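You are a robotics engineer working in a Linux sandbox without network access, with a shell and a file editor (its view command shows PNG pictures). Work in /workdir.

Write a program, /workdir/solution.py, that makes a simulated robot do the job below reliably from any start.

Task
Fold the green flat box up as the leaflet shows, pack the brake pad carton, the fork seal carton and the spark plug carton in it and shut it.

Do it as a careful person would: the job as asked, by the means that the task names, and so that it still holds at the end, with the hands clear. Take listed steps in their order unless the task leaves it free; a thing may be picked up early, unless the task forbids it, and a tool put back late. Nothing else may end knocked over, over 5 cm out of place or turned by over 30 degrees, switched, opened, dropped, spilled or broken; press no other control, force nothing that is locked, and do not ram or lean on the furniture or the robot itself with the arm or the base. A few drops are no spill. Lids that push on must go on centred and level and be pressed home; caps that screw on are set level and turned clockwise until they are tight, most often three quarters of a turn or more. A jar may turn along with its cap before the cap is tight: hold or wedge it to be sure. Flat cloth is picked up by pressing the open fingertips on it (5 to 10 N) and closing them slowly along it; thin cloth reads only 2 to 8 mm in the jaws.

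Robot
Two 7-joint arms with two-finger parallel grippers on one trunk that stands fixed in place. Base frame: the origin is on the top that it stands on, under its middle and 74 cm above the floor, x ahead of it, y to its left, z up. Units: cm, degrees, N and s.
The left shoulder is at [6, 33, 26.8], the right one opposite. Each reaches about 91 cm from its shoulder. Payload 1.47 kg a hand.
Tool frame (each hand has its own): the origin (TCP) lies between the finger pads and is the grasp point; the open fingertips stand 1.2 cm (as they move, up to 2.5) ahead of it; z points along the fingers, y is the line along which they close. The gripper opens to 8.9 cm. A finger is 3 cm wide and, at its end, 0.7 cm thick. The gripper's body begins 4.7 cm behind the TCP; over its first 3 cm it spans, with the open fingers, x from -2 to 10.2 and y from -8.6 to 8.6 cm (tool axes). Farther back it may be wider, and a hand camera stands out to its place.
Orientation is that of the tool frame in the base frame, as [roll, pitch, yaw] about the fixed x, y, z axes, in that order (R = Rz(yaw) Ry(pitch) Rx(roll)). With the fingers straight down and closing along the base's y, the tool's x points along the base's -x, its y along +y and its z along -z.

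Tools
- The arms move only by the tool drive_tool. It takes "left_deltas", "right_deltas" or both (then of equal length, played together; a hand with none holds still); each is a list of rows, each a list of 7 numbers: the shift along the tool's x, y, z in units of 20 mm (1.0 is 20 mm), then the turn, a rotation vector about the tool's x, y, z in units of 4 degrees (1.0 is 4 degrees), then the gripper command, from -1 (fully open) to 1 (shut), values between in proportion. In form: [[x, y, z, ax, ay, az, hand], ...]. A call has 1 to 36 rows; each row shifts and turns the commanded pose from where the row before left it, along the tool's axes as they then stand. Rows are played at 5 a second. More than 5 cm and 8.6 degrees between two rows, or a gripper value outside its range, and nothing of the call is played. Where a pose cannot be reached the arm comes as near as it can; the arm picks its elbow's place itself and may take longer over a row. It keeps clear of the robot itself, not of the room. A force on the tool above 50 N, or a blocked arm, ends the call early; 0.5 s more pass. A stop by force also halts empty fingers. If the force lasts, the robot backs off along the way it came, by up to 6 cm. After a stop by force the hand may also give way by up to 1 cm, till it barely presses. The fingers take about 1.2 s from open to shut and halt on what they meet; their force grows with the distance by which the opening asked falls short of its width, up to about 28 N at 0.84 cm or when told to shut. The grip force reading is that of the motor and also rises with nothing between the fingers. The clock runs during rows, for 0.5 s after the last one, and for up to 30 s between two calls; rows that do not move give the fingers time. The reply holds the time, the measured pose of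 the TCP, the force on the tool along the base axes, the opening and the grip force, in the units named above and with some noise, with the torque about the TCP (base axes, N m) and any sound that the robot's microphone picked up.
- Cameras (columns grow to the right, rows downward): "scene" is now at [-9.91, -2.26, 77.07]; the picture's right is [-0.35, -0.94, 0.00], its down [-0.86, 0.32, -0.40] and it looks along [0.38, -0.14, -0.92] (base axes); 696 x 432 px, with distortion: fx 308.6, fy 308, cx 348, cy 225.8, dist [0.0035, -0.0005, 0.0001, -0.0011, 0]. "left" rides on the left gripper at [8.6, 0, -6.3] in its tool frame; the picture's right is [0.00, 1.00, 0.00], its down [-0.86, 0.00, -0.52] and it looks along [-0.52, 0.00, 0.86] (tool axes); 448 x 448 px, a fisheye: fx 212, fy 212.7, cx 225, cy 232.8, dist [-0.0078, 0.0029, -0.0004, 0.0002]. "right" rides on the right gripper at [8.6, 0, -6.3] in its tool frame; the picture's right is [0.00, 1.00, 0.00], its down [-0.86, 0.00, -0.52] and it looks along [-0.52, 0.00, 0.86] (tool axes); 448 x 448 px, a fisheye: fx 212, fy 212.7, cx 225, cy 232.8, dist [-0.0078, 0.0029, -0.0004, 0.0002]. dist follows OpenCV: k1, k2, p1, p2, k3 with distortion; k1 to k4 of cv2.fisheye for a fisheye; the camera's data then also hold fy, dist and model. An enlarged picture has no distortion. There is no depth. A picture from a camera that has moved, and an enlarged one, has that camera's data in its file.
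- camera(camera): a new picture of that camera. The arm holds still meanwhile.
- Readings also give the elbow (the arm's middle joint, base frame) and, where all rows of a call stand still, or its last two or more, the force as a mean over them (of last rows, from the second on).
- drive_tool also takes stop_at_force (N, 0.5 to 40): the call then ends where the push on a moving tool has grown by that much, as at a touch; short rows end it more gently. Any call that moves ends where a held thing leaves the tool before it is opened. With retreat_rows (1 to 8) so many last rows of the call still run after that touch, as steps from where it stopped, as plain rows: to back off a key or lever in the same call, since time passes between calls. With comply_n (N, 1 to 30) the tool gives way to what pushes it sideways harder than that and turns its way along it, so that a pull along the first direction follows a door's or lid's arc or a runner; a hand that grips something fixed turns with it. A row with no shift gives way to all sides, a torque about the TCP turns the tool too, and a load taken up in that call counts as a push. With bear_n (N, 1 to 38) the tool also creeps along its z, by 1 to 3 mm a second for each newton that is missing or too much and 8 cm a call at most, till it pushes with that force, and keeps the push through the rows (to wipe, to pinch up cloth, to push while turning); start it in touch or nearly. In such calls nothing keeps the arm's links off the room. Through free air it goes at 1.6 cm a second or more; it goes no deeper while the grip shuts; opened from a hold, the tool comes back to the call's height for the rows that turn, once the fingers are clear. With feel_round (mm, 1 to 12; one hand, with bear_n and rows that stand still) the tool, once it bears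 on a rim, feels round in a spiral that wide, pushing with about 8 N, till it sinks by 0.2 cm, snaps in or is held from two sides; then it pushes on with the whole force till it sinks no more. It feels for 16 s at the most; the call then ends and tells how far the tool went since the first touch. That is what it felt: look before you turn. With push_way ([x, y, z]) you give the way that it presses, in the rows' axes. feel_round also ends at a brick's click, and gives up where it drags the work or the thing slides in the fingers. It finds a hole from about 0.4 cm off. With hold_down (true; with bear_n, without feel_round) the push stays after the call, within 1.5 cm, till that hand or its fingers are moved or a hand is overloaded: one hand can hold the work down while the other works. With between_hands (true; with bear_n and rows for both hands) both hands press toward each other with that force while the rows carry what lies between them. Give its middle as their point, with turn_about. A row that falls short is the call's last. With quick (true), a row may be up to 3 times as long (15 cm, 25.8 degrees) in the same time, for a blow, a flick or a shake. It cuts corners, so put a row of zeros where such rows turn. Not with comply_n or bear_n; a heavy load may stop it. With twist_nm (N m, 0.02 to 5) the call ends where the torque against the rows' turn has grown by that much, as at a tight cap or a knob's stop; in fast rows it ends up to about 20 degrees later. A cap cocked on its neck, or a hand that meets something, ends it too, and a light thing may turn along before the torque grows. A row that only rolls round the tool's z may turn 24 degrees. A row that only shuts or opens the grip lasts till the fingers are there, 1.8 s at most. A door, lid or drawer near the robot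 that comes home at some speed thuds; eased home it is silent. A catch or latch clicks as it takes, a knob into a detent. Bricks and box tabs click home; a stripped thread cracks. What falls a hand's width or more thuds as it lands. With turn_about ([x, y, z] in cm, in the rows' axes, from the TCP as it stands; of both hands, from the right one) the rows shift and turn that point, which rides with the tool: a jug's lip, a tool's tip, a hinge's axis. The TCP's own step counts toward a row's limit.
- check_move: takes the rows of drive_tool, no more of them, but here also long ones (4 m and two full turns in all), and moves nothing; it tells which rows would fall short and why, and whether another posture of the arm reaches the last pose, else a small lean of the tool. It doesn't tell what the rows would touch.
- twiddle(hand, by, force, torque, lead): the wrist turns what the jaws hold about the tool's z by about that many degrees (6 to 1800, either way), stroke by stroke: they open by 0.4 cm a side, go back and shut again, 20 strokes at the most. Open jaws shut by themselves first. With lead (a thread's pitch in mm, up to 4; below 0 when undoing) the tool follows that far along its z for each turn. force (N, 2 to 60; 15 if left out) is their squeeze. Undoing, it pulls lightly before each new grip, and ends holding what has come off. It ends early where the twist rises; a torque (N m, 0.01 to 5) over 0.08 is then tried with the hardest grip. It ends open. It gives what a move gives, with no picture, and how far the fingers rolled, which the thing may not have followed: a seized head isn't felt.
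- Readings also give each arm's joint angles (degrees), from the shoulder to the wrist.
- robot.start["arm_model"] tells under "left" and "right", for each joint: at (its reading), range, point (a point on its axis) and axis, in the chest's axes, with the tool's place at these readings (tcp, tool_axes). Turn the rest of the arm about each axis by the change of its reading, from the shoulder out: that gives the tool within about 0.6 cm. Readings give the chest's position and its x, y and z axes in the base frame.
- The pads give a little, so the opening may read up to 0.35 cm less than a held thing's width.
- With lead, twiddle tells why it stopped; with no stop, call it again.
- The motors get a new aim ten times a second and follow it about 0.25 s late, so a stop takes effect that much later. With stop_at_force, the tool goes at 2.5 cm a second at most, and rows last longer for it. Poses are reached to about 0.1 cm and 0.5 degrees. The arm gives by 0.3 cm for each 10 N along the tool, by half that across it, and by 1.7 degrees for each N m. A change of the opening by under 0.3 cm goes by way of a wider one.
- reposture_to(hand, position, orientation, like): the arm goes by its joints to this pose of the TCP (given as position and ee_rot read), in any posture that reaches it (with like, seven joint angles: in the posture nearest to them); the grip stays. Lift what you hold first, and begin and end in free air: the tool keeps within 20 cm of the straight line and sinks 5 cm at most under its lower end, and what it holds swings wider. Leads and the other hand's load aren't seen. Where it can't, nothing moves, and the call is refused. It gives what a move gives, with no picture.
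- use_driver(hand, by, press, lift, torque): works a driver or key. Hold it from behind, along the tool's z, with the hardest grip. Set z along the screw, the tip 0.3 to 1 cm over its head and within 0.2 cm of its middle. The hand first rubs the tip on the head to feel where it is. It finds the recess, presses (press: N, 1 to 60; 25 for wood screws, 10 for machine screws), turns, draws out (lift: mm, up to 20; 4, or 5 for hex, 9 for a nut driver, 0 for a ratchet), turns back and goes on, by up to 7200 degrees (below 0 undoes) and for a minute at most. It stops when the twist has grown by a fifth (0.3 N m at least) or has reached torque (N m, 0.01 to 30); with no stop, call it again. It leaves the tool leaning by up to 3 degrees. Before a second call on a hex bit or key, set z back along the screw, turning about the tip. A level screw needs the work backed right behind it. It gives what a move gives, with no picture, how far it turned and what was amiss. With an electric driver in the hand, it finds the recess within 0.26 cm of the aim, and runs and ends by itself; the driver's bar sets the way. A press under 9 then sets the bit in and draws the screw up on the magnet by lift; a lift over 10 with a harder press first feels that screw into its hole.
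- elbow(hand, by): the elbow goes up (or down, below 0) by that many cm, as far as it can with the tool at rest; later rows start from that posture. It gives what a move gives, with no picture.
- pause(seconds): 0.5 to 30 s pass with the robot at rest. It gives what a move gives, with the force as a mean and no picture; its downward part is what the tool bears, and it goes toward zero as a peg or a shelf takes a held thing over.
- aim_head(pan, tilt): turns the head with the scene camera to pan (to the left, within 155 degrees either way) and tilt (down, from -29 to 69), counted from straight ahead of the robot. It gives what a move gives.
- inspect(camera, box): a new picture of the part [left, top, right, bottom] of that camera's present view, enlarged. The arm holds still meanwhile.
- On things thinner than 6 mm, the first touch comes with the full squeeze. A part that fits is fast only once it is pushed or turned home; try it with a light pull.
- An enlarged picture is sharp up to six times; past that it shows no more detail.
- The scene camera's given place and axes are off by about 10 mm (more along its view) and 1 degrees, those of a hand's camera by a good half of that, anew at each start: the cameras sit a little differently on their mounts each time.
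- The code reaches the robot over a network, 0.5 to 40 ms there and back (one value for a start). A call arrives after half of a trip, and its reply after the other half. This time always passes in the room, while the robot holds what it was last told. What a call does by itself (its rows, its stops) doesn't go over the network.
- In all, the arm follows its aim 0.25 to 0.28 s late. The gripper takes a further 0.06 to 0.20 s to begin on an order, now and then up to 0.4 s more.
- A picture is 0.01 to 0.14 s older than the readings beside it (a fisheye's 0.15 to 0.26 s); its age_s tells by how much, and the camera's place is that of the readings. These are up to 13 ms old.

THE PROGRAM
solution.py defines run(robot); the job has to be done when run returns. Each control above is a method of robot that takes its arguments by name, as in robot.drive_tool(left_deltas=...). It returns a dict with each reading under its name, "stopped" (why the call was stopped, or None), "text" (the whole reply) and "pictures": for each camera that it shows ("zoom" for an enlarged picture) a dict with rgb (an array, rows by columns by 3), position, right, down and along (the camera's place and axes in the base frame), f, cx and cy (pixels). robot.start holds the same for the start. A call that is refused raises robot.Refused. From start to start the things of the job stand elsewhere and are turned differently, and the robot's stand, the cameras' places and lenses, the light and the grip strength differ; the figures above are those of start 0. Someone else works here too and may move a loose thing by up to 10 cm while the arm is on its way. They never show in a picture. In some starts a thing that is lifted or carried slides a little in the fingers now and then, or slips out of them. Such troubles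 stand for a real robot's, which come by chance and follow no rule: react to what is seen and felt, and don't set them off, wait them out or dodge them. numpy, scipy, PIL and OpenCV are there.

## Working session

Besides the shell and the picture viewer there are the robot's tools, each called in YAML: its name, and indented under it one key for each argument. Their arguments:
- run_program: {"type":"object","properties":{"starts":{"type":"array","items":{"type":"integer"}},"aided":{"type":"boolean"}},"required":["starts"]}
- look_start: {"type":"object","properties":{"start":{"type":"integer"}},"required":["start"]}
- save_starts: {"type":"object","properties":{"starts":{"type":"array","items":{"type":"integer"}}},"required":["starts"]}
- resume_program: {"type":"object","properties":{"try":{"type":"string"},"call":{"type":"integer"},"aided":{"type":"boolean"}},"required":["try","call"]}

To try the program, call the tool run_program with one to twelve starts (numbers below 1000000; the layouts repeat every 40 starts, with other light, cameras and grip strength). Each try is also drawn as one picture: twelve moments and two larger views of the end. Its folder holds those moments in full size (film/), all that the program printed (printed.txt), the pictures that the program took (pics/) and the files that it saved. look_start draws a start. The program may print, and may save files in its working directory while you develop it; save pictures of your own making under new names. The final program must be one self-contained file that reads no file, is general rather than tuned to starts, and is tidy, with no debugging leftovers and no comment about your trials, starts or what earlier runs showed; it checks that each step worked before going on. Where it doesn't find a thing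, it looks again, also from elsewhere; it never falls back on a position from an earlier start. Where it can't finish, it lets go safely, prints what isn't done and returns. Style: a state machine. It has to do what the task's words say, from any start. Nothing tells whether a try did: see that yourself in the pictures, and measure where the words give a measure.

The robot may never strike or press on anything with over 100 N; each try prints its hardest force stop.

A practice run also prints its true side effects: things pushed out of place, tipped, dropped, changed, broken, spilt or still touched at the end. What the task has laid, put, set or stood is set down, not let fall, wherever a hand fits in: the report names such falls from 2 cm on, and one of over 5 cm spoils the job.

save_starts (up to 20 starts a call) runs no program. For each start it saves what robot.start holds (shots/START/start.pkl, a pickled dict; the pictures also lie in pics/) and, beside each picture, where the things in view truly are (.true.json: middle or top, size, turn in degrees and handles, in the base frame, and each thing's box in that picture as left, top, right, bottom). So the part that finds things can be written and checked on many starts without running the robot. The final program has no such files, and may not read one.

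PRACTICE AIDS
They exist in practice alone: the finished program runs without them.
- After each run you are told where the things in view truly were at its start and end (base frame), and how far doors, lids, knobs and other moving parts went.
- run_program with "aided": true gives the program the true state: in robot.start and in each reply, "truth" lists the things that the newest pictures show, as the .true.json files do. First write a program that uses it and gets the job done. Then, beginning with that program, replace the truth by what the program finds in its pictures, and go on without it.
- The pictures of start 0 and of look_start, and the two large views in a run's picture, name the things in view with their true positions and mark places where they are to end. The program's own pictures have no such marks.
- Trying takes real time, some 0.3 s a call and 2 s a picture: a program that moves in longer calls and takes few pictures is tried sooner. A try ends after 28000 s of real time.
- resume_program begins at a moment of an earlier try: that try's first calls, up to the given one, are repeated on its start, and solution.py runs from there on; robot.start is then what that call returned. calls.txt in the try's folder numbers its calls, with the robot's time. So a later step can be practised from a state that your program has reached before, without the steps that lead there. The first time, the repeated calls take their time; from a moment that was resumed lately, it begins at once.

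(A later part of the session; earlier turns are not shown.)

```bash
cd /workdir; ls runs | tail -15; wc -l src/*; for s in 11; do echo == $s; cat runs/065_start$s/printed.txt | tail -20; cat runs/065_start$s/log.txt | head -80; done
```

```text
064_start27
064_start3
064_start7
064_start8
064_start9
065_start11
065_start12
065_start16
065_start2
065_start23
065_start24
065_start25
065_start3
065_start33
065_start49
    97 src/a_head.py
   137 src/b_arm.py
   227 src/c_body.py
   383 src/d_vision.py
   492 src/e_steps.py
   182 src/f_plan.py
   547 src/g_job.py
  2065 total
== 11
 fit#6 n6 q0.00 err[32 -32.4] 69.0
 fit#6 n6 q0.00 [ 1.5 11 -24 ] err[45.5 -27.2] 45.0
 fit#6 n6 q0.96 [31.7 -32.5 -69 ] err[0 0.4] -0.0
 carton blue r55 q0.97 [ 9.3 -11.5 41 ] ('err', array([-0 , -0.1]), 1.0, 0)
 carton yellow r55 q0.00 [15.3 -78.1 -8 ] ('err', array([-5.5, -89.4]), 1.2, 0)
 carton yellow r90 q0.00 [21.2 49.9 74 ] ('err', array([0.4, 38.6]), 1.2, 0)
 carton red r55 q0.84 [21.5 -6.5 164 ] ('err', array([-0.1, -0.2]), 1.1, 0)
 fit#12 n6 q0.95 err[0.2 0.3] 0.1
 carton yellow r55 q0.00 [-12.7 1.9 143 ] ('err', array([-33.5, -9.4]), 1.2, 0)
 carton yellow r90 q0.00 [-5.2 82 122 ] ('err', array([-26.1, 70.7]), 1.2, 0)
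 fit#18 n6 q0.96 err[-0 0.3] -0.0
 carton yellow r55 q0.00 [-1.6 -40.9 55 ] ('err', array([-22.4, -52.2]), 1.2, 0)
 carton yellow r90 q0.00 [112.1 11.8 119 ] ('err', array([91.3, 0.4]), 1.2, 0)
 fit#24 n6 q0.93 err[0 0.4] -0.0
 carton yellow r55 q0.00 [-12.5 1.8 169 ] ('err', array([-33.3, -9.5]), 1.2, 0)
 carton yellow r90 q0.19 [20.6 11.1 38 ] ('err', array([-0.2, -0.2]), 1.2, 0)
survey: the box and the three cartons are not all to be seen
not done: left side
not done: right side
not done: left front ear
not done: right front ear
not done: left back ear
not done: right back ear
not done: front wall
not done: left lid wing
not done: right lid wing
not done: lid flap
not done: cartons
not done: lid
```

```bash
cd /workdir; cat src/a_head.py src/b_arm.py
```

```text
"""Fold a flat mailer box, pack three cartons in it and shut it, with two arms.

Units are cm, degrees and N. The box frame has its origin under the middle of the box's floor,
Y towards the lid and X to the right of that.
"""
import itertools
import re
from dataclasses import dataclass

import cv2
import numpy as np
from scipy import ndimage, optimize, sparse
from scipy.sparse.csgraph import dijkstra
from scipy.spatial.transform import Rotation

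HANDS = ('left', 'right')
OTHER = {'left': 'right', 'right': 'left'}
UP = np.array([0., 0., 1.])


class Trouble(Exception):
    """A step did not work."""


# ---------------------------------------------------------------- geometry

def vec(*values):
    return np.array(values, float)


def norm(v):
    return np.sqrt(np.einsum('...i,...i', v, v))


def sin(degrees):
    return np.sin(np.radians(degrees))


def cos(degrees):
    return np.cos(np.radians(degrees))


def wrap(degrees):
    return (degrees + 180) % 360 - 180


def heading(degrees):
    """The level unit vector with that azimuth."""
    return np.stack([cos(degrees), sin(degrees), np.zeros_like(degrees, float)], -1)


def azimuth(v):
    return np.degrees(np.arctan2(v[..., 1], v[..., 0]))


def turn(axis, degrees):
    """Rotation matrices about one unit axis."""
    x, y, z = axis
    k = np.array([[0, -z, y], [z, 0, -x], [-y, x, 0]])
    degrees = np.asarray(degrees, float)[..., None, None]
    return np.eye(3) + sin(degrees) * k + (1 - cos(degrees)) * (k @ k)


def spun(points, degrees):
    """Points turned about the vertical."""
    x, y, z = np.moveaxis(points, -1, 0)
    return np.stack(np.broadcast_arrays(cos(degrees) * x - sin(degrees) * y, sin(degrees) * x + cos(degrees) * y, z), -1)


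def to_base(place, points):
    """Points of the frame that stands at place (x, y, yaw), in the base frame."""
    place = np.asarray(place, float)
    return spun(points, place[..., 2]) + place * [1, 1, 0]


def from_base(place, points):
    place = np.asarray(place, float)
    return spun(points - place * [1, 1, 0], -place[..., 2])


def attitude(towards, lean=0., camera=0.):
    """Fingers down, the hand's body leaning towards an azimuth, its camera so far round from that."""
    return turn(UP, towards) @ turn([0, 1, 0], lean) @ turn(UP, camera) @ np.diag([1., -1., -1.])


def along(corners, spacing=3.):
    """Points along a line through corners."""
    corners = np.array(corners, float)
    return np.concatenate([np.linspace(a, b, int(norm(b - a) / spacing) + 1, endpoint=False)
                           for a, b in zip(corners, corners[1:])] + [corners[-1:]])


def beyond(a, b):
    """The signed distance from a square corner, of points that lie so far outside its two sides."""
    return np.sqrt(np.maximum(a, 0) ** 2 + np.maximum(b, 0) ** 2) + np.minimum(np.maximum(a, b), 0)


# ---------------------------------------------------------------- arms and what stands in their way

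OPEN = 8.9
TIP = 0.65      # thickness of a fingertip
HAND_BALLS = np.array([  # x, y, z in the tool frame, radius, and share in the opening; the first four are the fingers
    [0, 0, 0.9, 1.6, 0.5], [0, 0, 0.9, 1.6, -0.5], [0, 0, -1.8, 1.9, 0.5], [0, 0, -1.8, 1.9, -0.5],
    [0, 2, -4, 1.9, 0.45], [0, -2, -4, 1.9, -0.45], [0, 3.2, -7.5, 2.8, 0.2], [0, -3.2, -7.5, 2.8, -0.2],
    [7.8, 0, -7.8, 3.2, 0], [3.5, 0, -9, 3.5, 0], [-3.5, 0, -12, 3.2, 0], [0, 0, -13, 5, 0], [0, 0, -19, 5, 0],
    [0, 0, -24.7, 5.5, 0]])
ARM_RADII = np.r_[HAND_BALLS[:, 3], 7, 7, 5.5, 6.5, 10, 7, 7, 10]


def finger_length(width):
    """How far the fingertips stand ahead of the TCP."""
    return np.sqrt(30.25 - (width / 2 - 0.9) ** 2) - 2.98


class Arm:
    """Kinematics of one arm, for many postures at once."""

    def __init__(self, start, hand):
        model = start['arm_model'][hand]
        axes, chest = np.array(start['chest axes']).T, np.array(start['chest position'])
        self.zero = np.array(model['at'])
        self.low, self.high = np.array(model['range']).T
        self.points = np.array(model['point']) @ axes.T + chest
        self.axes = np.array(model['axis']) @ axes.T
        self.axes /= norm(self.axes)[:, None]
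        self.tcp = axes @ model['tcp'] + chest
        self.tool = Rotation.from_matrix(axes @ np.array(model['tool_axes']).T).as_matrix()
        self.foot = self.points[0] * [1, 1, 0]
        self.sense = np.sign(self.axes[0, 2])

    def frames(self, q):
        """The tool's position and axes, and a point and the axis of each joint."""
        q = np.asarray(q, float)
        rotation, shift, points, axes = np.broadcast_to(np.eye(3), q.shape[:-1] + (3, 3)), 0., [], []
        for i in range(7):
            points.append(rotation @ self.points[i] + shift)
            axes.append(rotation @ self.axes[i])
            rotation = rotation @ turn(self.axes[i], q[..., i] - self.zero[i])
            shift = points[-1] - rotation @ self.points[i]
        return rotation @ self.tcp + shift, rotation @ self.tool, np.stack(points, -2), np.stack(axes, -2)

    def guess(self, position, rotation, swivel=0.):
        """An elbow-up posture that roughly suits a pose."""
        reach = position - 20 * rotation[..., 2] - self.foot
        q = np.zeros(reach.shape[:-1] + (7,)) + [0, 20, swivel, 105, 0, 55, 0]
        q[..., 0] = self.sense * azimuth(reach) - swivel
        _, tool, _, axes = self.frames(q)
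        q[..., 6] = np.degrees(np.arctan2((np.cross(tool[..., 0], rotation[..., 0]) * axes[..., 6, :]).sum(-1),
                                          (tool[..., 0] * rotation[..., 0]).sum(-1)))
        return q

    def solve(self, position, rotation, q, rounds=10):
        """The posture next to q that reaches a pose, and by how much it misses."""
        for i in range(rounds + 1):
            at, tool, points, axes = self.frames(q)
            error = np.concatenate([position - at, 12.5 * np.cross(tool, rotation, axis=-2).sum(-1)], -1)
            if i == rounds or norm(error).max() < 0.01:
                return q, norm(error)
            error *= np.minimum(1, 15 / (norm(error) + 1e-9))[..., None]
            slope = np.concatenate([np.cross(axes, at[..., None, :] - points), 25 * axes], -1)
            push = np.linalg.solve(slope.swapaxes(-1, -2) @ slope + 3 * np.eye(6), error[..., None])
            q = q + np.degrees(slope @ push)[..., 0]

    def follow(self, poses, swivel=0., q=None):
        """Postures along a run of poses (first axis), and the least slack that they leave."""
        fresh = q is None
        q = self.guess(*poses[0][:2], swivel) if fresh else q
        postures, slack = [], np.inf
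        for position, rotation, *_ in poses:
            q, miss = self.solve(position, rotation, q, 6 if postures else 10)
            if not postures and fresh:
                q = np.concatenate([q[..., :6], wrap(q[..., 6:])], -1)
            limits = np.minimum(q - self.low, self.high - q).min(-1) - 4
            stretched = np.minimum(q[..., 3] - 42, q[..., 5] - 6)      # elbow and wrist stay bent
            slack = np.minimum(slack, np.where(miss < 0.3, np.minimum(limits, stretched) / 3, -10 - miss))
            postures.append(q)
        return np.array(postures), slack

    def balls(self, q, width=0.):
        """Middles of the balls (ARM_RADII) that enclose the hand and the arm."""
        at, tool, points, axes = self.frames(q)
        shoulder, upper, elbow, wrist = (points[..., i, :] for i in (1, 2, 3, 5))
        links = [wrist - back * self.sense * axes[..., 4, :] for back in (0, 9, 18, 27)] + [elbow]
        links += [upper + share * (shoulder - upper) for share in (0.33, 0.67, 1)]
        spread = np.multiply.outer(width, np.outer(HAND_BALLS[:, 4], [0, 1, 0]))
        hand = at[..., None, :] + (HAND_BALLS[:, :3] + spread) @ tool.swapaxes(-1, -2)
        return np.concatenate([hand, np.stack(links, -2)], -2)


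def distances(points, others):
    """The distance of each point from each of the others."""
    squares = (points ** 2).sum(-1)[..., None] + (others ** 2).sum(-1)[..., None, :] - 2 * points @ others.swapaxes(-1, -2)
    return np.sqrt(np.maximum(squares, 0))


def gap_between(balls, others):
    return (distances(balls, others) - ARM_RADII[:, None] - ARM_RADII).min((-1, -2))


@dataclass
class Room:
    """The table and the leaflet, in a frame whose Y runs towards the wall."""
    yaw: float
    low: np.ndarray         # the table's corners
    high: np.ndarray
    leaflet: np.ndarray     # its place in the base frame
    feet: list              # where the arms stand

    def inside(self, points):
        """How far within the table's edge the points lie."""
        x, y, _ = np.moveaxis(spun(points, -self.yaw), -1, 0)
        return -beyond(np.maximum(self.low[0] - x, x - self.high[0]), np.maximum(self.low[1] - y, y - self.high[1]))

    def distance(self, points):
        """Distance from the wall with its window sill, the leaflet, the mast and the arms' feet."""
        x, y, z = np.moveaxis(points, -1, 0)
        wall = self.high[1] - points @ heading(self.yaw + 90.)
        sill = beyond(wall - 6.5, np.abs(z - 37.5) - 8.5)
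        across, deep, _ = np.moveaxis(from_base(self.leaflet, points), -1, 0)
        leaflet = beyond(np.abs(across) - 21, np.maximum(0.45 * z - 0.89 * (deep + 9.6), z - 26.5))
        pole = np.hypot(0.965 * x + 0.26 * np.maximum(z - 8, 0), y) - 2.5
        plate = beyond(beyond(np.abs(x + 2.5) - 9.5, np.abs(y) - 3), np.abs(z - 9.2) - 1.3)
        feet = [beyond(np.hypot(x - foot[0], y - foot[1]) - 6.4, z - 20) for foot in self.feet]
        return np.min([wall, sill, leaflet, pole, plate, beyond(np.hypot(x, y) - 4.8, z - 8), *feet], 0)

    def clearance(self, balls, level=0.):
        """The room that an arm leaves; all but the fingers keep above the level."""
        free = (self.distance(balls[..., :-2, :]) - ARM_RADII[:-2]).min(-1)
        own, other = (norm(balls[..., :-7, :] - balls[..., -1:, :] * [1, side, 1]) - ARM_RADII[:-7] - ARM_RADII[-1]
                      for side in (1, -1))      # the two shoulders
        above = balls[..., 4:, 2] - ARM_RADII[4:] - level + 3
        return np.min([free, own.min(-1) + 2, other.min(-1) - 2.5, above.min(-1)], 0)
```

```bash
cd /workdir; cat src/c_body.py
```

```text
# ---------------------------------------------------------------- moving the robot

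CLEAR = 9.      # fingertips travel this high, above the walls of the box


class Body:
    """The robot, with the poses that its hands were last told and the room that it moves in."""

    def __init__(self, robot):
        self.robot, self.reading, self.room, self.clicks = robot, dict(robot.start), None, 0
        self.level = 5.5        # how high the box stands
        self.shyness = 2.       # the arms pass each other with this much more room than other things
        self.arms = {hand: Arm(robot.start, hand) for hand in HANDS}
        self.aim = {hand: self.pose(hand) for hand in HANDS}
        self.width = {hand: self.opening(hand) if self.opening(hand) > 0.7 else 0. for hand in HANDS}

    def call(self, tool, **arguments):
        reply = getattr(self.robot, tool)(**arguments)
        self.reading.update(reply)
        self.clicks += str(reply.get('heard')).count('click')
        return reply

    def pose(self, hand):
        return (np.array(self.reading[hand + '_position'], float),
                Rotation.from_euler('xyz', self.reading[hand + '_ee_rot'], degrees=True).as_matrix())

    def force(self, hand):
        return np.array(self.reading[hand + '_force'], float)

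    def opening(self, hand):
        return self.reading[hand + '_gripper_width']

    def joints(self, hand):
        return np.array(self.reading[hand + '_joint angles'], float)

    def course(self, hand, poses, step):
        """Poses (position, rotation, opening) cut into rows' lengths; None leaves a part as it is."""
        course = [(*self.aim[hand], self.width[hand])]
        for pose in poses:
            position, rotation, width = course[-1]
            goal, facing, opening = (old if new is None else new for old, new in zip(course[-1], pose))
            twist = Rotation.from_matrix(rotation.T @ facing).as_rotvec(degrees=True)
            count = int(np.ceil(max(norm(goal - position) / step, norm(twist) / 6, abs(opening - width) / 1.5, 0.5)))
            jumps = max(1, int(abs(opening - width) / 0.32))    # the gripper cannot make smaller changes directly
            course += [(position + share * (goal - position),
                        rotation @ Rotation.from_rotvec(share * twist, degrees=True).as_matrix(),
                        width + np.ceil(share * jumps) / jumps * (opening - width)) for share in np.arange(1, count + 1) / count]
        return course[1:]

    def rows(self, hand, course):
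        """The rows of drive_tool for a course."""
        rows = []
        for goal, facing, width in course:
            position, rotation = self.aim[hand]
            twist = Rotation.from_matrix(rotation.T @ facing).as_rotvec(degrees=True)
            rows.append(np.r_[(goal - position) @ rotation / 2, twist / 4, np.clip(1 - 2 * width / OPEN, -1, 1)].tolist())
            self.aim[hand], self.width[hand] = (goal, facing), width
        return rows

    def move(self, hand, poses, step=3., carrying=False, **options):
        """Drive a hand through poses.

        Card that slides off a finger counts as a lost load with the robot, so unless the hand is
        carrying something, both hands take up their course again after such a stop."""
        course, other = self.course(hand, poses, step), OTHER[hand]
        while course:
            reply = self.call('drive_tool', **{hand + '_deltas': self.rows(hand, course[:36])}, **options)
            if not reply['stopped']:
                course = course[36:]
                continue
            held = self.aim[other]
            self.aim = {each: self.pose(each) for each in HANDS}
            row = re.search(r'row (\d+).*held thing left', reply['stopped'])
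            if carrying or options or not row:
                raise Trouble(reply['stopped'])
            self.move(other, [(*held, None)])
            course = self.course(hand, course[min(int(row[1]), len(course) - 1):], 4)

    def shift(self, hand, by, step=3., **options):
        self.move(hand, [(self.aim[hand][0] + by, None, None)], step, **options)

    def touch(self, hand, by, force, step=0.25):
        """Shift a hand slowly, but only until it meets something; tells if it did."""
        try:
            self.shift(hand, by, step, stop_at_force=force)
        except Trouble:
            return True
        return False

    def lag(self, hand):
        """What has to be added to a position for the hand to get there."""
        return self.aim[hand][0] - self.pose(hand)[0]

    def press(self, hand, pushes, limit=2.):
        """Advance in small steps until the hand pushes along each way with its force; tells if it does."""
        ways, forces = (np.array(part, float) for part in zip(*pushes))
        start, stiffness = self.aim[hand][0], np.full(len(ways), 30.)
        now = -ways @ self.force(hand)
        for _ in range(10):
            if (np.abs(forces - now) < np.maximum(1.8, 0.15 * forces)).all():
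                return True
            steps = np.clip((forces - now) / stiffness, -0.6, np.where(now > 3, 0.6, 0.3))
            if (ways @ (self.aim[hand][0] - start) > limit).any():
                return False
            self.shift(hand, steps @ ways, 0.35)
            before, now = now, -ways @ self.force(hand)
            learnt = (before > 3) & (np.abs(steps) > 0.1)
            stiffness[learnt] = np.clip((now - before)[learnt] / steps[learnt], 15, 120)
        return False

    def rise(self, hand, more=0., **options):
        """Lift a hand straight up until its fingertips are clear of the box, or higher by so much."""
        short = self.level + more + 6 - self.aim[hand][0][2]
        if short > 0.5:
            self.shift(hand, short * UP, **options)

    def balls(self, hand, postures):
        return self.arms[hand].balls(postures, self.width[hand])

    def refuges(self, hand):
        """Postures that are drawn back towards the arm's foot, in that part of the room where the arm is."""
        arm, now = self.arms[hand], self.joints(hand)
        postures = np.array([[[way, back, 0, elbow, 0, wrist, now[6]]
                              for back, elbow, wrist in ((-25, 95, 110), (-35, 125, 90), (-50, 155, 75))]
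                             for way in np.arange(-60, 136, 15) * arm.sense * np.sign(arm.foot[1])])
        parts = ndimage.label(self.room.clearance(self.balls(hand, postures)) > 3)[0]
        nearest = np.where(parts > 0, np.abs(postures[..., 0] - now[0]), np.inf).argmin()
        return postures[parts == parts.flat[nearest]]

    def aside(self, hand, others):
        """The refuges of an arm, first those that are near it and clear of these postures of the other arm."""
        refuges = self.refuges(hand)
        gap = gap_between(self.balls(hand, refuges)[:, None], self.balls(OTHER[hand], others)).min(1)
        return refuges[np.argsort(np.abs(refuges - self.joints(hand)).max(1) / 30 - np.minimum(gap, 12))]

    def free(self, hand, postures, other):
        """The room that an arm has in postures, with the other arm in its posture."""
        balls = self.balls(hand, postures)
        return np.min([self.room.clearance(balls, self.level), balls[:, :2, 2].min(1) - self.level - 1.5,
                       gap_between(balls, self.balls(OTHER[hand], other)) - self.shyness], 0)

    def route(self, hand, start, goal, other):
        """Postures that lead to the goal past the room and the other arm, or None."""
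        arm, ends = self.arms[hand], np.array([start, goal])
        if gap_between(self.balls(hand, goal), self.balls(OTHER[hand], other)) < 1.2:
            return None
        position, rotation = arm.frames(ends)[:2]
        vias = [arm.solve(position + share * (arm.foot - position) * [1, 1, 0] + UP * np.maximum(0, height - position[:, 2:]),
                          rotation, ends)[0] for share in (0, 0.15, 0.35) for height in (self.level + 8, 28, 42)]
        vias += [np.c_[np.repeat(self.refuges(hand)[:, :6], 2, 0), np.tile(ends[:, 6], len(self.refuges(hand)))]]
        vias = np.clip(np.concatenate(vias), arm.low + 3, arm.high - 3)
        nodes = np.r_[ends, vias[self.free(hand, vias, other) > 1.5]]
        need = np.minimum(self.free(hand, nodes, other) - 0.7, 1.5)
        spans = np.abs((nodes[:, None] - nodes) * [1, 1.5, 1, 1, 0.5, 0.5, 0.4])
        lengths, checked = spans.max(-1) + 0.2 * spans.sum(-1) + 20, set()
        for _ in range(400):
            before, way = dijkstra(lengths, indices=0, return_predecessors=True)[1], [1]
            if before[1] < 0:
                break
            while way[0]:
                way.insert(0, before[way[0]])
            edges = set(zip(way, way[1:])) - checked
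            if not edges:
                return list(nodes[way[1:]])
            for a, b in edges:
                checked |= {(a, b), (b, a)}
                free = self.free(hand, np.linspace(nodes[a], nodes[b], int(lengths[a, b] / 4)), other)
                tight = (np.maximum(3.5 - free, 0) ** 2).sum()
                lengths[a, b] = lengths[b, a] = (lengths[a, b] + tight) * (free.min() >= min(need[a], need[b]))
        return None

    def itineraries(self, goals):
        """Orders in which the arms might go to their goals: at once, or with one or both stepping aside first."""
        for order in itertools.permutations(goals.items()):
            yield order
        for both, rank, hand in itertools.product((False, True), (0, 2, 6), goals):
            other = OTHER[hand]
            way = np.linspace(self.joints(hand), goals[hand], 6)
            first = [(hand, self.aside(hand, self.joints(other)[None])[0])] * both
            yield (first + [(other, self.aside(other, way)[rank])]
                   + [(each, goals[each]) for each in (hand, other) if each in goals])

    def swing(self, hand, goal, halvings=2):
        """Go straight to a posture by the joints, in halves where the robot refuses the whole."""
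        start = self.joints(hand)
        if np.abs(goal - start).max() < 1:
            return
        position, rotation = self.arms[hand].frames(goal)[:2]
        try:
            reply = self.call('reposture_to', hand=hand, position=position.tolist(), like=goal.tolist(),
                              orientation=Rotation.from_matrix(rotation).as_euler('xyz', degrees=True).tolist())
        except self.robot.Refused as refusal:
            if not halvings:
                self.shyness = min(self.shyness + 1.5, 6.5)
                raise Trouble(f'the {hand} arm may not move: {refusal}')
            self.swing(hand, (start + goal) / 2, halvings - 1)
            self.swing(hand, goal, halvings - 1)
            return
        self.aim[hand] = position, rotation
        if reply['stopped']:
            self.aim = {each: self.pose(each) for each in HANDS}
            raise Trouble(f"the {hand} arm was stopped on its way: {reply['stopped']}")

    def travel(self, goals):
        """Bring one arm or both to postures."""
        for hand in HANDS:
            self.rise(hand)
        for stops in self.itineraries(goals):
            at, legs = {hand: self.joints(hand) for hand in HANDS}, []
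            for hand, goal in stops:
                route = self.route(hand, at[hand], goal, at[OTHER[hand]])
                if route is None:
                    break
                at[hand] = goal
                legs += [(hand, posture) for posture in route]
            else:
                for hand, posture in legs:
                    self.swing(hand, posture)
                return
        raise Trouble('the arms find no free way')

    def enter(self, hand, postures):
        """Bring an arm to the first of some postures, and the other one out of the way of them all."""
        other, goals = OTHER[hand], {hand: postures[0]}
        if gap_between(self.balls(hand, postures), self.balls(other, self.joints(other))).min() < 6:
            goals[other] = self.aside(other, postures)[0]
        self.travel(goals)
```

```bash
cd /workdir; cat src/d_vision.py
```

```text
# ---------------------------------------------------------------- seeing

CARD = 0.3      # its thickness
SIDE_X, WALL_Y, EAR_Y, LID_Y, WING_X, FLAP_Y, WALL = 9.65, 8.16, 7.81, 12.94, 9.2, 28.24, 4.8
COLOURS = {     # above zero for the colour, from the logarithms of red over green and of green over blue
    'grey': lambda red, yellow: 0.15 - np.hypot(red - 0.04, yellow - 0.02),
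    'green': lambda red, yellow: np.minimum(-0.07 - red, yellow - 0.08),
    'red': lambda red, yellow: np.minimum(red - 0.22, 0.45 * (red - 0.1) - yellow),
    'yellow': lambda red, yellow: np.minimum(yellow - 0.3 - 1.1 * red, np.minimum(red + 0.1, 0.36 - red)),
    'blue': lambda red, yellow: np.minimum(-0.09 - yellow, 0.06 - red)}
MAST_BALLS = np.array([(x, 0, 9.5, 4.3) for x in np.arange(-10, 6, 2.5)] + [(0, 0, 2, 5.3), (0, 0, 6, 5.3)]
                      + [(-0.26 * (z - 8), 0, z, 3.3) for z in range(12, 45, 3)])


class View:
    """A picture, with the parts that the robot hides; the mount is the camera's shift and turn in its own axes."""

    def __init__(self, picture, mount, arm_balls):
        def covered(balls, margin):
            middles = (balls[:, :3] - self.eye) @ self.axes
            tangents = np.sqrt(np.maximum(norm(middles) ** 2 - (margin * balls[:, 3]) ** 2, 0))
            return (rays @ middles.T > norm(rays)[..., None] * tangents).any(-1)
        self.picture, self.mount, self.fisheye = picture, mount, picture.get('model') == 'fisheye'
        self.focal, self.centre = vec(picture['f'], picture['fy']), vec(picture['cx'], picture['cy'])
        self.logs = np.log(cv2.GaussianBlur(picture['rgb'].astype(np.float32), (0, 0), 0.6) + 4)
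        self.chroma = self.logs[..., 0] - self.logs[..., 1], self.logs[..., 1] - self.logs[..., 2]
        height, width = self.logs.shape[:2]
        pixels = np.stack(np.meshgrid(np.arange(1.5, width, 4), np.arange(1.5, height, 4)), -1)
        flat = (pixels - self.centre) / self.focal
        off = norm(flat)[..., None]
        rays = np.concatenate([flat, off / np.tan(off) if self.fisheye else np.ones_like(off)], -1)
        framed = self.fisheye & ((off[..., 0] > 1.07) | (pixels[..., 1] > 0.79 * height))    # lens rim and gripper body
        near, hidden = (cv2.resize(np.uint8(part), (width, height))
                        for part in (covered(np.r_[arm_balls, MAST_BALLS], 1.5), framed | covered(MAST_BALLS, 1)))
        robot = cv2.morphologyEx(near & (self.colour('grey') > 0), cv2.MORPH_OPEN, np.ones((3, 3)))
        self.open = 1 - np.float32(hidden | cv2.dilate(robot, np.ones((5, 5))))

    @property
    def axes(self):
        given = np.array([self.picture[key] for key in ('right', 'down', 'along')]).T
        return given @ Rotation.from_rotvec(self.mount[3:], degrees=True).as_matrix()

    @property
    def eye(self):
        return self.picture['position'] + self.axes @ self.mount[:3]

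    def pixels(self, points):
        local = (points - self.eye) @ self.axes
        flat, depth, k = local[..., :2], local[..., 2:], self.picture['dist']
        if self.fisheye:
            off = norm(flat)[..., None] + 1e-9
            angle = np.arctan2(off, depth)
            flat = flat / off * angle * np.polyval([*k[::-1], 1], np.minimum(angle, 1.2) ** 2)
        else:
            flat = flat / np.maximum(depth, 1e-3)
            square = np.minimum(norm(flat)[..., None] ** 2, 3)
            flat = flat * (np.polyval([k[4], k[1], k[0], 1], square) + 2 * np.clip(flat, -2, 2) @ [[k[3]], [k[2]]]) + square * [k[3], k[2]]
        return np.clip(self.centre + self.focal * flat, -9, 9999).astype(np.float32)

    def sample(self, image, points):
        """The values of an image at a grid of points; not a number where they are hidden."""
        pixels = self.pixels(points)
        return np.where(cv2.remap(self.open, pixels, None, cv2.INTER_LINEAR) > 0.99,
                        cv2.remap(image, pixels, None, cv2.INTER_LINEAR), np.nan)

    def colour(self, name):
        return COLOURS[name](*self.chroma)

    def evidence(self, name):
        """1 for a colour and -1 for others; print tells little, and the glossy cartons glare more than the table."""
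        rgb = self.picture['rgb']
        return np.select([self.colour(name) > 0, rgb.min(2) > 240, (self.colour('grey') > -0.04) | (rgb[..., 1] > 240)],
                         [1, 0.4, -0.1], -1)

    def shadow(self, points, level=0.):
        """Where the rays through points meet a level."""
        eye = self.eye
        return eye + (points - eye) * (eye[2] - level) / np.maximum(eye[2] - points[..., 2:], 0.3 * eye[2])


def table_grid(centre, reach, pitch, level=0.):
    steps = np.arange(-int(reach / pitch), int(reach / pitch) + 1) * pitch
    return np.stack(np.broadcast_arrays(centre[0] + steps[:, None], centre[1] + steps, level), -1)


def votes(views, images, points):
    """What the image of each view has at points, or 0 if it does not see them, shared among the views that do."""
    values = np.array([np.where(view.eye[2] > 0.4 * norm(points * [1, 1, 0] - view.eye), view.sample(np.float32(image), points), np.nan)
                       for view, image in zip(views, images)])
    return np.float32(np.nan_to_num(values) / np.maximum(np.isfinite(values).sum(0), 1))


def search(views, colour, solids, centre, reach, yaws, pitch):
    """The place, within reach of a centre, where convex solids best cover a colour that ends at their outline.

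    Also tells how much of them was in view, and how well what was in view agreed."""
    span, level = 1.5 * norm(np.concatenate(solids)).max() + 3, np.concatenate(solids)[:, 2].mean()
    grid, half = table_grid(centre, reach + span, pitch, level), int(span / pitch)
    maps = votes(views, [view.evidence(colour) for view in views], grid)
    spots, size, best = grid[half:-half, half:-half], 2 * half + 1, (-np.inf,)
    for yaw in yaws:
        insides = np.zeros((len(views), 3 * size, 3 * size), np.float32)
        for (view, inside), solid in itertools.product(zip(views, insides), solids):
            corners = (view.shadow(to_base([*centre[:2], yaw], solid), level)[:, :2] - centre[:2]) / pitch + half
            cv2.fillConvexPoly(inside, cv2.convexHull(np.int32(16 * (3 * corners[:, ::-1] + 1))), 1., shift=4)
        insides = insides.reshape(-1, size, 3, size, 3).mean((2, 4))
        rims = 2 * ndimage.gaussian_filter(insides, (0, 1.2 / pitch, 1.2 / pitch)) * (1 - insides)
        scores = sum(cv2.matchTemplate(labels, inside, cv2.TM_CCORR) - cv2.matchTemplate(np.maximum(labels, 0), rim, cv2.TM_CCORR)
                     for labels, inside, rim in zip(maps, insides, rims))
        i, j = np.unravel_index(np.where(norm(spots[..., :2] - centre[:2]) <= reach, scores, -np.inf).argmax(), scores.shape)
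        if scores[i, j] > best[0]:
            seen = (np.abs(maps[:, i:i + size, j:j + size]) * insides).sum() + 1
            best = scores[i, j], vec(*spots[i, j, :2], yaw), seen / (insides.sum((1, 2)).mean() + 1), scores[i, j] / seen
    return best[1:]


def find_carton(views, carton, centre, reach, level):
    """The place of a carton that stands at a level within reach of a centre, and how surely it was seen."""
    solids = [np.array(list(itertools.product((-0.5, 0.5), (-0.5, 0.5), (0, 1)))) * carton.size + level * UP]
    place = search(views, carton.colour, solids, centre, reach, np.arange(0, carton.symmetry, 22.5), 0.5)[0]
    place = search(views, carton.colour, solids, place, 3, np.arange(0, carton.symmetry, 9.), 0.25)[0]
    place, seen, agreed = search(views, carton.colour, solids, place, 0.8, place[2] + np.arange(-8, 9, 2.), 0.125)
    return place, agreed * min(1, seen / 0.6)


def wood(view):
    """Above zero where a view shows the table, whose colour it learns from what looks like wood."""
    red, yellow = (view.sample(part, table_grid(vec(15, 0), 60, 1.)) for part in view.chroma)
    likely = (yellow > np.maximum(0.12, 0.8 * red)) & (yellow < 0.5) & (red > 0.05)
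    red, yellow = view.chroma[0] - np.median(np.r_[red[likely], 0.17]), view.chroma[1] - np.median(np.r_[yellow[likely], 0.28])
    return np.min([0.11 + yellow, 0.25 - yellow, 0.13 + red, yellow + 0.075 - 1.2 * red], 0)


def find_table(views):
    """The yaw and the corners of the rectangle round the robot that holds most wood."""
    half, images = 125, [np.sign(np.maximum(wood(view), view.colour('green'))) for view in views]
    top, best = votes(views, images, table_grid(vec(0, 0), half, 1.)).sum(0) - 0.05, (-np.inf,)
    for yaw in np.arange(0, 180, 0.5):
        turned, spans = cv2.warpAffine(top, cv2.getRotationMatrix2D((half, half), -yaw, 1), top.shape), [(half - 20, half + 20)] * 2
        for axis in (0, 1, 0, 1):
            sums = np.cumsum(np.take(turned, range(*spans[1 - axis]), 1 - axis).sum(1 - axis))
            spans[axis] = sums[:half - 10].argmin() + 1, sums[half + 10:].argmax() + half + 11
        low, high = np.transpose(spans) - half - 0.5
        if np.diff(high - low) < 0:
            best = max(best, (sums[spans[1][1] - 1] - sums[spans[1][0] - 1], yaw, low, high), key=lambda option: option[0])
    return best[1:]


def find_room(views, feet, card):
    """The table, and the leaflet that stands along its edge by the wall."""
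    def shown(images, points):
        return (votes(views, images, to_base(places, points)) > 0).any(0).mean(1)
    (yaw, low, high), best = find_table(views), (-np.inf,)
    face = np.array([(x, 13.5 * share - 9.6, 26.5 * share) for x in np.linspace(-19, 19, 20) for share in np.linspace(0.1, 0.7, 7)])
    under, around = (np.concatenate([along([(-21 - out, 2, 0), (-21 - out, -9.6 - out, 0), (21 + out, -9.6 - out, 0), (21 + out, 2, 0)], 2)
                                     for out in outs]) for outs in ((-0.4, -1.4, -2.4), (0.4, 1.4, 2.4)))
    greens, woods = [view.colour('green') for view in views], [wood(view) for view in views]
    blank = to_base(card.place, card.marks[::16])
    for _ in range(2):
        places = np.array([(x, high[1] - y, off) for x in np.arange(low[0] + 15, high[0] - 12) for y in range(10, 16) for off in range(-6, 7, 3)])
        places = (spun(places * [1, 1, 0], yaw) + UP * (places[:, 2:] + yaw))[:, None]
        places = places[(np.abs(from_base(places, blank)) > [19, 6, 9]).any(2).all(1)]
        drawn = shown(greens, face)
        scores = 5 * np.minimum(drawn, 0.15) + shown(list(map(np.maximum, woods, greens)), around) - 1.5 * shown(woods, under)
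        scores -= np.abs(places[:, 0, 2] - yaw) / 300
        if scores.max() > best[0]:
            best = scores.max(), Room(yaw, low, high, places[scores.argmax(), 0], feet)
        yaw, low, high = yaw + 180, -high, -low
    return best[1]


def symmetric(half):
    return [(-half[0][0], half[0][1])] + half + [(-x, y) for x, y in half[:0:-1]]


def flipped(outline):
    outline = [(-x, y) for x, y in outline]
    return outline[1::-1] + outline[:1:-1]


PANELS = {      # the panel that each hangs on, and its flat outline: anticlockwise, beginning with that crease
    'floor': (None, symmetric([(SIDE_X, -WALL_Y), (SIDE_X, WALL_Y)])),
    'front wall': ('floor', symmetric([(-9.8, -WALL_Y), (-9.8, -12.96)])),
    'wall top': ('front wall', symmetric([(-9.4, -12.96), (-9.4, -13.64)])),
    'inner wall': ('wall top', symmetric([(-9.37, -13.64), (-9.05, -18.25)])),
    'back wall': ('floor', symmetric([(9.68, WALL_Y), (9.68, LID_Y)])),
    'lid': ('back wall', symmetric([(WING_X, LID_Y), (WING_X, FLAP_Y)])),
    'lid flap': ('lid', symmetric([(8.7, FLAP_Y), (7.4, 32.23)])),
    'right side': ('floor', [(SIDE_X, EAR_Y), (SIDE_X, -EAR_Y), (14.44, -EAR_Y), (14.44, EAR_Y)]),
    'right front ear': ('right side', [(14.25, -EAR_Y), (9.95, -EAR_Y), (9.95, -13.76), (13.25, -13.76), (14.25, -11.7)]),
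    'right back ear': ('right side', [(9.95, EAR_Y), (14.25, EAR_Y), (14.25, 11.35), (13.28, 13.35), (9.95, 13.35)]),
    'right lid wing': ('lid', [(WING_X, 27.65), (WING_X, 13.45), (10.3, 14), (11.3, 14.85), (12.36, 16.35), (13.18, 18.25),
                               (13.18, 26.05)])}
PANELS.update({name.replace('right', 'left'): (parent.replace('right', 'left'), flipped(outline))
               for name, (parent, outline) in PANELS.items() if name.startswith('right')})


class Card:
    """The box as hinged slabs, green on their faces and creases but not on their cut edges, fitted to pictures."""

    def __init__(self):
        self.place, self.angles = np.zeros(3), dict.fromkeys(PANELS, 0.)
        self.outlines = [np.array([(x, y, CARD / 2) for x, y in outline]) for _, outline in PANELS.values()]
        self.moves = np.eye(len(PANELS), dtype=bool)      # the creases that move each panel
        for i, (parent, _) in enumerate(PANELS.values()):
            if parent:
                self.moves[i] |= self.moves[list(PANELS).index(parent)]
        self.planes, self.green = np.tile([0., 0, 1, CARD], (len(PANELS), 9, 1)), np.ones((len(PANELS), 9), bool)
        self.planes[:, 1], marks = (0, 0, -1, 0), []
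        for i, outline in enumerate(self.outlines):
            for k, (a, b) in enumerate(zip(outline, np.roll(outline, -1, 0)), 2):
                way, count = (b - a) / norm(b - a), int(norm(b - a) / 0.6) + 1
                outward = np.cross(way, UP)
                beside = ((a + b) / 2 + 0.05 * outward)[:2].tolist()
                self.planes[i, k] = *outward, outward @ a
                self.green[i, k] = any(cv2.pointPolygonTest(np.float32(other), beside, False) > 0 for _, other in PANELS.values())
                marks += [(i, *(a + share * (b - a) + face * UP), *way)
                          for share in (np.arange(count) + 0.5) / count for face in (-CARD / 2, CARD / 2)]
        self.owners, self.marks, self.ways = np.array(marks)[:, 0].astype(int), np.array(marks)[:, 1:4], np.array(marks)[:, 4:]
        middles = np.array([outline.mean(0) for outline in self.outlines])[self.owners]
        self.spots = middles + (self.marks - middles) * np.random.default_rng(0).uniform(0.2, 0.95, (len(marks), 1))

    def frames(self, place):
        """The rotation and the shift that take each panel from the flat card to where it is."""
        frames = {None: (turn(UP, place[2]), place * [1, 1, 0])}
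        for (name, (parent, _)), (a, b, *_) in zip(PANELS.items(), self.outlines):
            (rotation, shift), fold = frames[parent], turn((b - a) / norm(b - a), self.angles[name] * bool(parent))
            frames[name] = rotation @ fold, shift + rotation @ (a - fold @ a)
        return (np.array([frames[name][k] for name in PANELS]) for k in (0, 1))

    def folded(self, points):
        """Points of the flat card, one for each mark, where the folds and the card's place take them."""
        rotations, shifts = self.frames(self.place)
        return np.einsum('nij,nj->ni', rotations[self.owners], points) + shifts[self.owners]

    def solids(self):
        return [outline @ rotation.T + shift for outline, rotation, shift in zip(self.outlines, *self.frames(np.zeros(3)))]

    def cast(self, eye, points):
        """Whether the rays through points meet green card, and at which share of the way they meet the card."""
        rotations, shifts = self.frames(self.place)
        normals = self.planes[..., :3] @ rotations.swapaxes(1, 2)
        room = self.planes[..., 3] + np.einsum('pkc,pc->pk', normals, shifts - eye)
        slopes = np.tensordot(points - eye, normals, (1, 2)) + 1e-12
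        entries, exits = np.where(slopes < 0, room / slopes, 0), np.where(slopes > 0, room / slopes, np.inf)
        shares = np.where(entries.max(2) < exits.min(2), entries.max(2), np.inf)
        rays, panels = np.arange(len(points)), shares.argmin(1)
        return self.green[panels, entries[rays, panels].argmax(1)] & np.isfinite(shares.min(1)), shares.min(1)

    def borders(self, view, reach):
        """Marks where the green should end in a view: panel, point, way out of the green, pixel size,
        and how far along that way it does end, which is infinite if not within reach."""
        eye, points = view.eye, self.folded(self.marks)
        across = np.cross(points - eye, self.folded(self.marks + self.ways) - points)
        fit = np.isfinite(view.sample(view.open, points[None])[0]) & (norm(across) > 0.3 * norm(points - eye))
        owners, points, across = self.owners[fit], points[fit], across[fit] / norm(across[fit])[:, None]
        pixel = norm(points - eye) / view.focal[0]
        beside = points + np.multiply.outer([-0.2, -1, -1.8, 0.2, 1, 1.8], pixel[:, None] * across)
        green, share = (part.reshape(2, 3, -1) for part in self.cast(eye, beside.reshape(-1, 3)))
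        fit = (green.all(1) & ~green.any(1)[::-1]).any(0) & (share[:, 0].max(0) > 1 - 0.1 / norm(points - eye))
        owners, points, pixel, across = owners[fit], points[fit], pixel[fit], (across * (2 * green[0, 0, :, None] - 1))[fit]
        if not len(points):
            return owners, points, across, pixel, pixel
        steps = np.linspace(-1, 1, 41) * (reach + 3 * pixel[:, None])
        values = view.sample(view.colour('green'), points[:, None] + steps[..., None] * across[:, None])
        inner, outer = values[:, :-1], values[:, 1:]
        ends = np.where((inner > 0) & (outer <= 0), steps[:, :-1] + np.diff(steps) * inner / np.maximum(inner - outer, 1e-6), np.inf)
        return owners, points, across, pixel, ends[np.arange(len(ends)), np.abs(ends).argmin(1)]

    def fit(self, views, doubt, mounts, reaches):
        """Move the card, and the mounts that come with a doubt, until its borders lie on those of the views.

        Tells the share of the borders that do, or nothing if they leave the place in doubt."""
        def state():
            return np.concatenate([self.place, list(self.angles.values()), *(mount for mount, _ in mounts)])
        raised = self.moves @ (np.array(list(self.angles.values())) != 0)
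        doubts = [doubt, [1e-3], np.where(raised, 6., 1.)[1:], *(np.full(6, spread) for _, spread in mounts)]
        prior, firmness = state(), np.diag(np.concatenate(doubts) ** -2.)
        prior[3 + len(PANELS):] = 0
        for reach in reaches:
            rotations, shifts = self.frames(self.place)
            ends = np.einsum('pij,pkj->kpi', rotations, [outline[:2] for outline in self.outlines]) + shifts
            axes = (ends[1] - ends[0]) / norm(ends[1] - ends[0])[:, None]
            parts = []
            for view in views:
                owners, points, across, pixel, miss = self.borders(view, reach)
                slopes = [across[:, :2], np.radians(np.cross(points - self.place * [1, 1, 0], across)[:, 2:]),
                          np.radians(np.einsum('npi,pi->np', np.cross(points[:, None] - ends[0], across[:, None]), axes)) * self.moves[owners]]
                own = -np.c_[across @ view.axes, np.radians(np.cross(points - view.eye, across) @ view.axes)]
                slopes += [own * (mount is view.mount) for mount, _ in mounts]
                parts.append((np.concatenate(slopes, 1), miss, np.hypot(0.08, 0.8 * pixel)))
            slopes, miss, noise = (np.concatenate(part) for part in zip(*parts))
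            found, change = np.isfinite(miss), np.zeros(len(prior))
            agreed = np.abs(miss) < 2.5 * noise
            slopes, miss, noise = slopes[found], miss[found], noise[found]
            for _ in range(4):
                weights = (3 * noise) ** -2 / (1 + ((miss - slopes @ change) / np.maximum(noise, reach / 3)) ** 2) ** 2
                knowledge = firmness + slopes.T @ (weights[:, None] * slopes)
                change = np.linalg.solve(knowledge, slopes.T @ (weights * miss) + firmness @ (prior - state()))
            self.place, folds, *rest = np.split(state() + change, np.cumsum([3, len(PANELS)] + [6] * len(mounts)))
            self.angles = dict(zip(PANELS, folds * raised))
            for (mount, _), value in zip(mounts, rest):
                mount[:] = value
        return agreed.sum() / (len(agreed) + 5) * (np.diag(np.linalg.inv(knowledge))[:3] < [0.25, 0.25, 4]).all()

    def gauge(self, views, shapes):
        """Take on those fold angles that explain the views clearly better than unlike ones; tells if some do."""
        known, scores, spots = self.angles, [], []
        chosen = self.moves[:, [list(PANELS).index(name) for name in shapes[0]]].any(1)[self.owners]
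        for shape in shapes:
            self.angles = known | shape
            spots.append(self.folded(self.spots)[chosen])
        spots = np.random.default_rng(0).choice(np.concatenate(spots), 300)
        greens = [np.nan_to_num(view.sample(np.float32(view.evidence('green')), spots[None])[0]) for view in views]
        for shape in shapes:
            self.angles = known | shape
            miss = np.concatenate([self.borders(view, 0.2)[4] for view in views])
            covered = sum(green @ self.cast(view.eye, spots)[0] for view, green in zip(views, greens))
            scores.append(np.maximum(1 - (miss / 0.3) ** 2, -1).sum() + covered)
        best, angles = np.argmax(scores), np.array([list(shape.values()) for shape in shapes])
        clear = scores[best] > np.max(np.array(scores)[np.abs(angles - angles[best])[:, :2].sum(1) > 25], initial=-np.inf) + 16
        self.angles = known | shapes[best] if clear else known
        return clear


class Eyes:
    """The cameras, with what is known of how they sit on their mounts, and the card as they last saw it."""

    def __init__(self, body):
        self.body, self.card = body, Card()
        self.mounts = {camera: np.zeros(6) for camera in ('scene', *HANDS)}
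        self.doubts = {'scene': 1., 'left': 0.5, 'right': 0.5}      # about the mounts, in cm and degrees

    def view(self, camera):
        body, balls = self.body, []
        picture = body.call('camera', camera=camera)['pictures'][camera]
        for hand, arm in body.arms.items():
            own = np.c_[arm.balls(body.joints(hand), body.opening(hand)), ARM_RADII]
            balls += [np.delete(own, slice(8, len(HAND_BALLS) + 2), 0) if hand == camera else own]
            balls += [[(*arm.foot[:2], z, 6) for z in (0, 12)]]
        return View(picture, self.mounts[camera], np.concatenate(balls))

    def views(self, cameras):
        self.body.call('pause', seconds=0.5)
        return [self.view(camera) for camera in cameras]

    def panorama(self):
        views = self.views(self.mounts)
        for pan in (-90, 0, 90):
            self.body.call('aim_head', pan=pan, tilt=60)
            views += self.views(['scene'])
        return views

    def overview(self):
        """The card from the head and from both hands."""
        self.body.call('aim_head', pan=float(azimuth(self.card.place)), tilt=60)
        return self.views(self.mounts)

    def fit_card(self, views, place, angles, rough):
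        self.card.place, self.card.angles = place, dict(angles)
        reaches = (2.5, 2., 1.6, 1.2, 0.8, 0.5, 0.3, 0.2)[2 * (not rough):]
        mounts = [(self.mounts[camera], doubt) for camera, doubt in self.doubts.items()]
        return self.card.fit(views, (2., 2., 5.) if rough else (1., 1., 4.), mounts, reaches)

    def find_card(self, views, anywhere=False):
        """Fit the card where it was, else round about or anywhere; tells if that worked."""
        card, trials = self.card, []
        known, angles, solids = card.place, card.angles, card.solids()
        for centre, reach, swing in [(known, 0, 0), (known, 14, 40), (vec(25, 0, 0), 90, 180)][:2 + anywhere]:
            place = centre
            if reach:
                place = search(views, 'green', solids, centre, reach, centre[2] + np.arange(-swing, swing + 1, 5.), 1.)[0]
                place = search(views, 'green', solids, place, 4, place[2] + np.arange(-8, 9, 2.), 0.5)[0]
            trials.append((self.fit_card(views, place, angles, reach > 0), card.place))
            if trials[-1][0] > 0.8:
                return True
            for camera in self.doubts:
                self.mounts[camera][:] = 0
        agreement, place = max(trials, key=lambda trial: trial[0])
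        if agreement > 0.55:
            return self.fit_card(views, place, angles, False) > 0
        card.place, card.angles = known, angles
        return False
```

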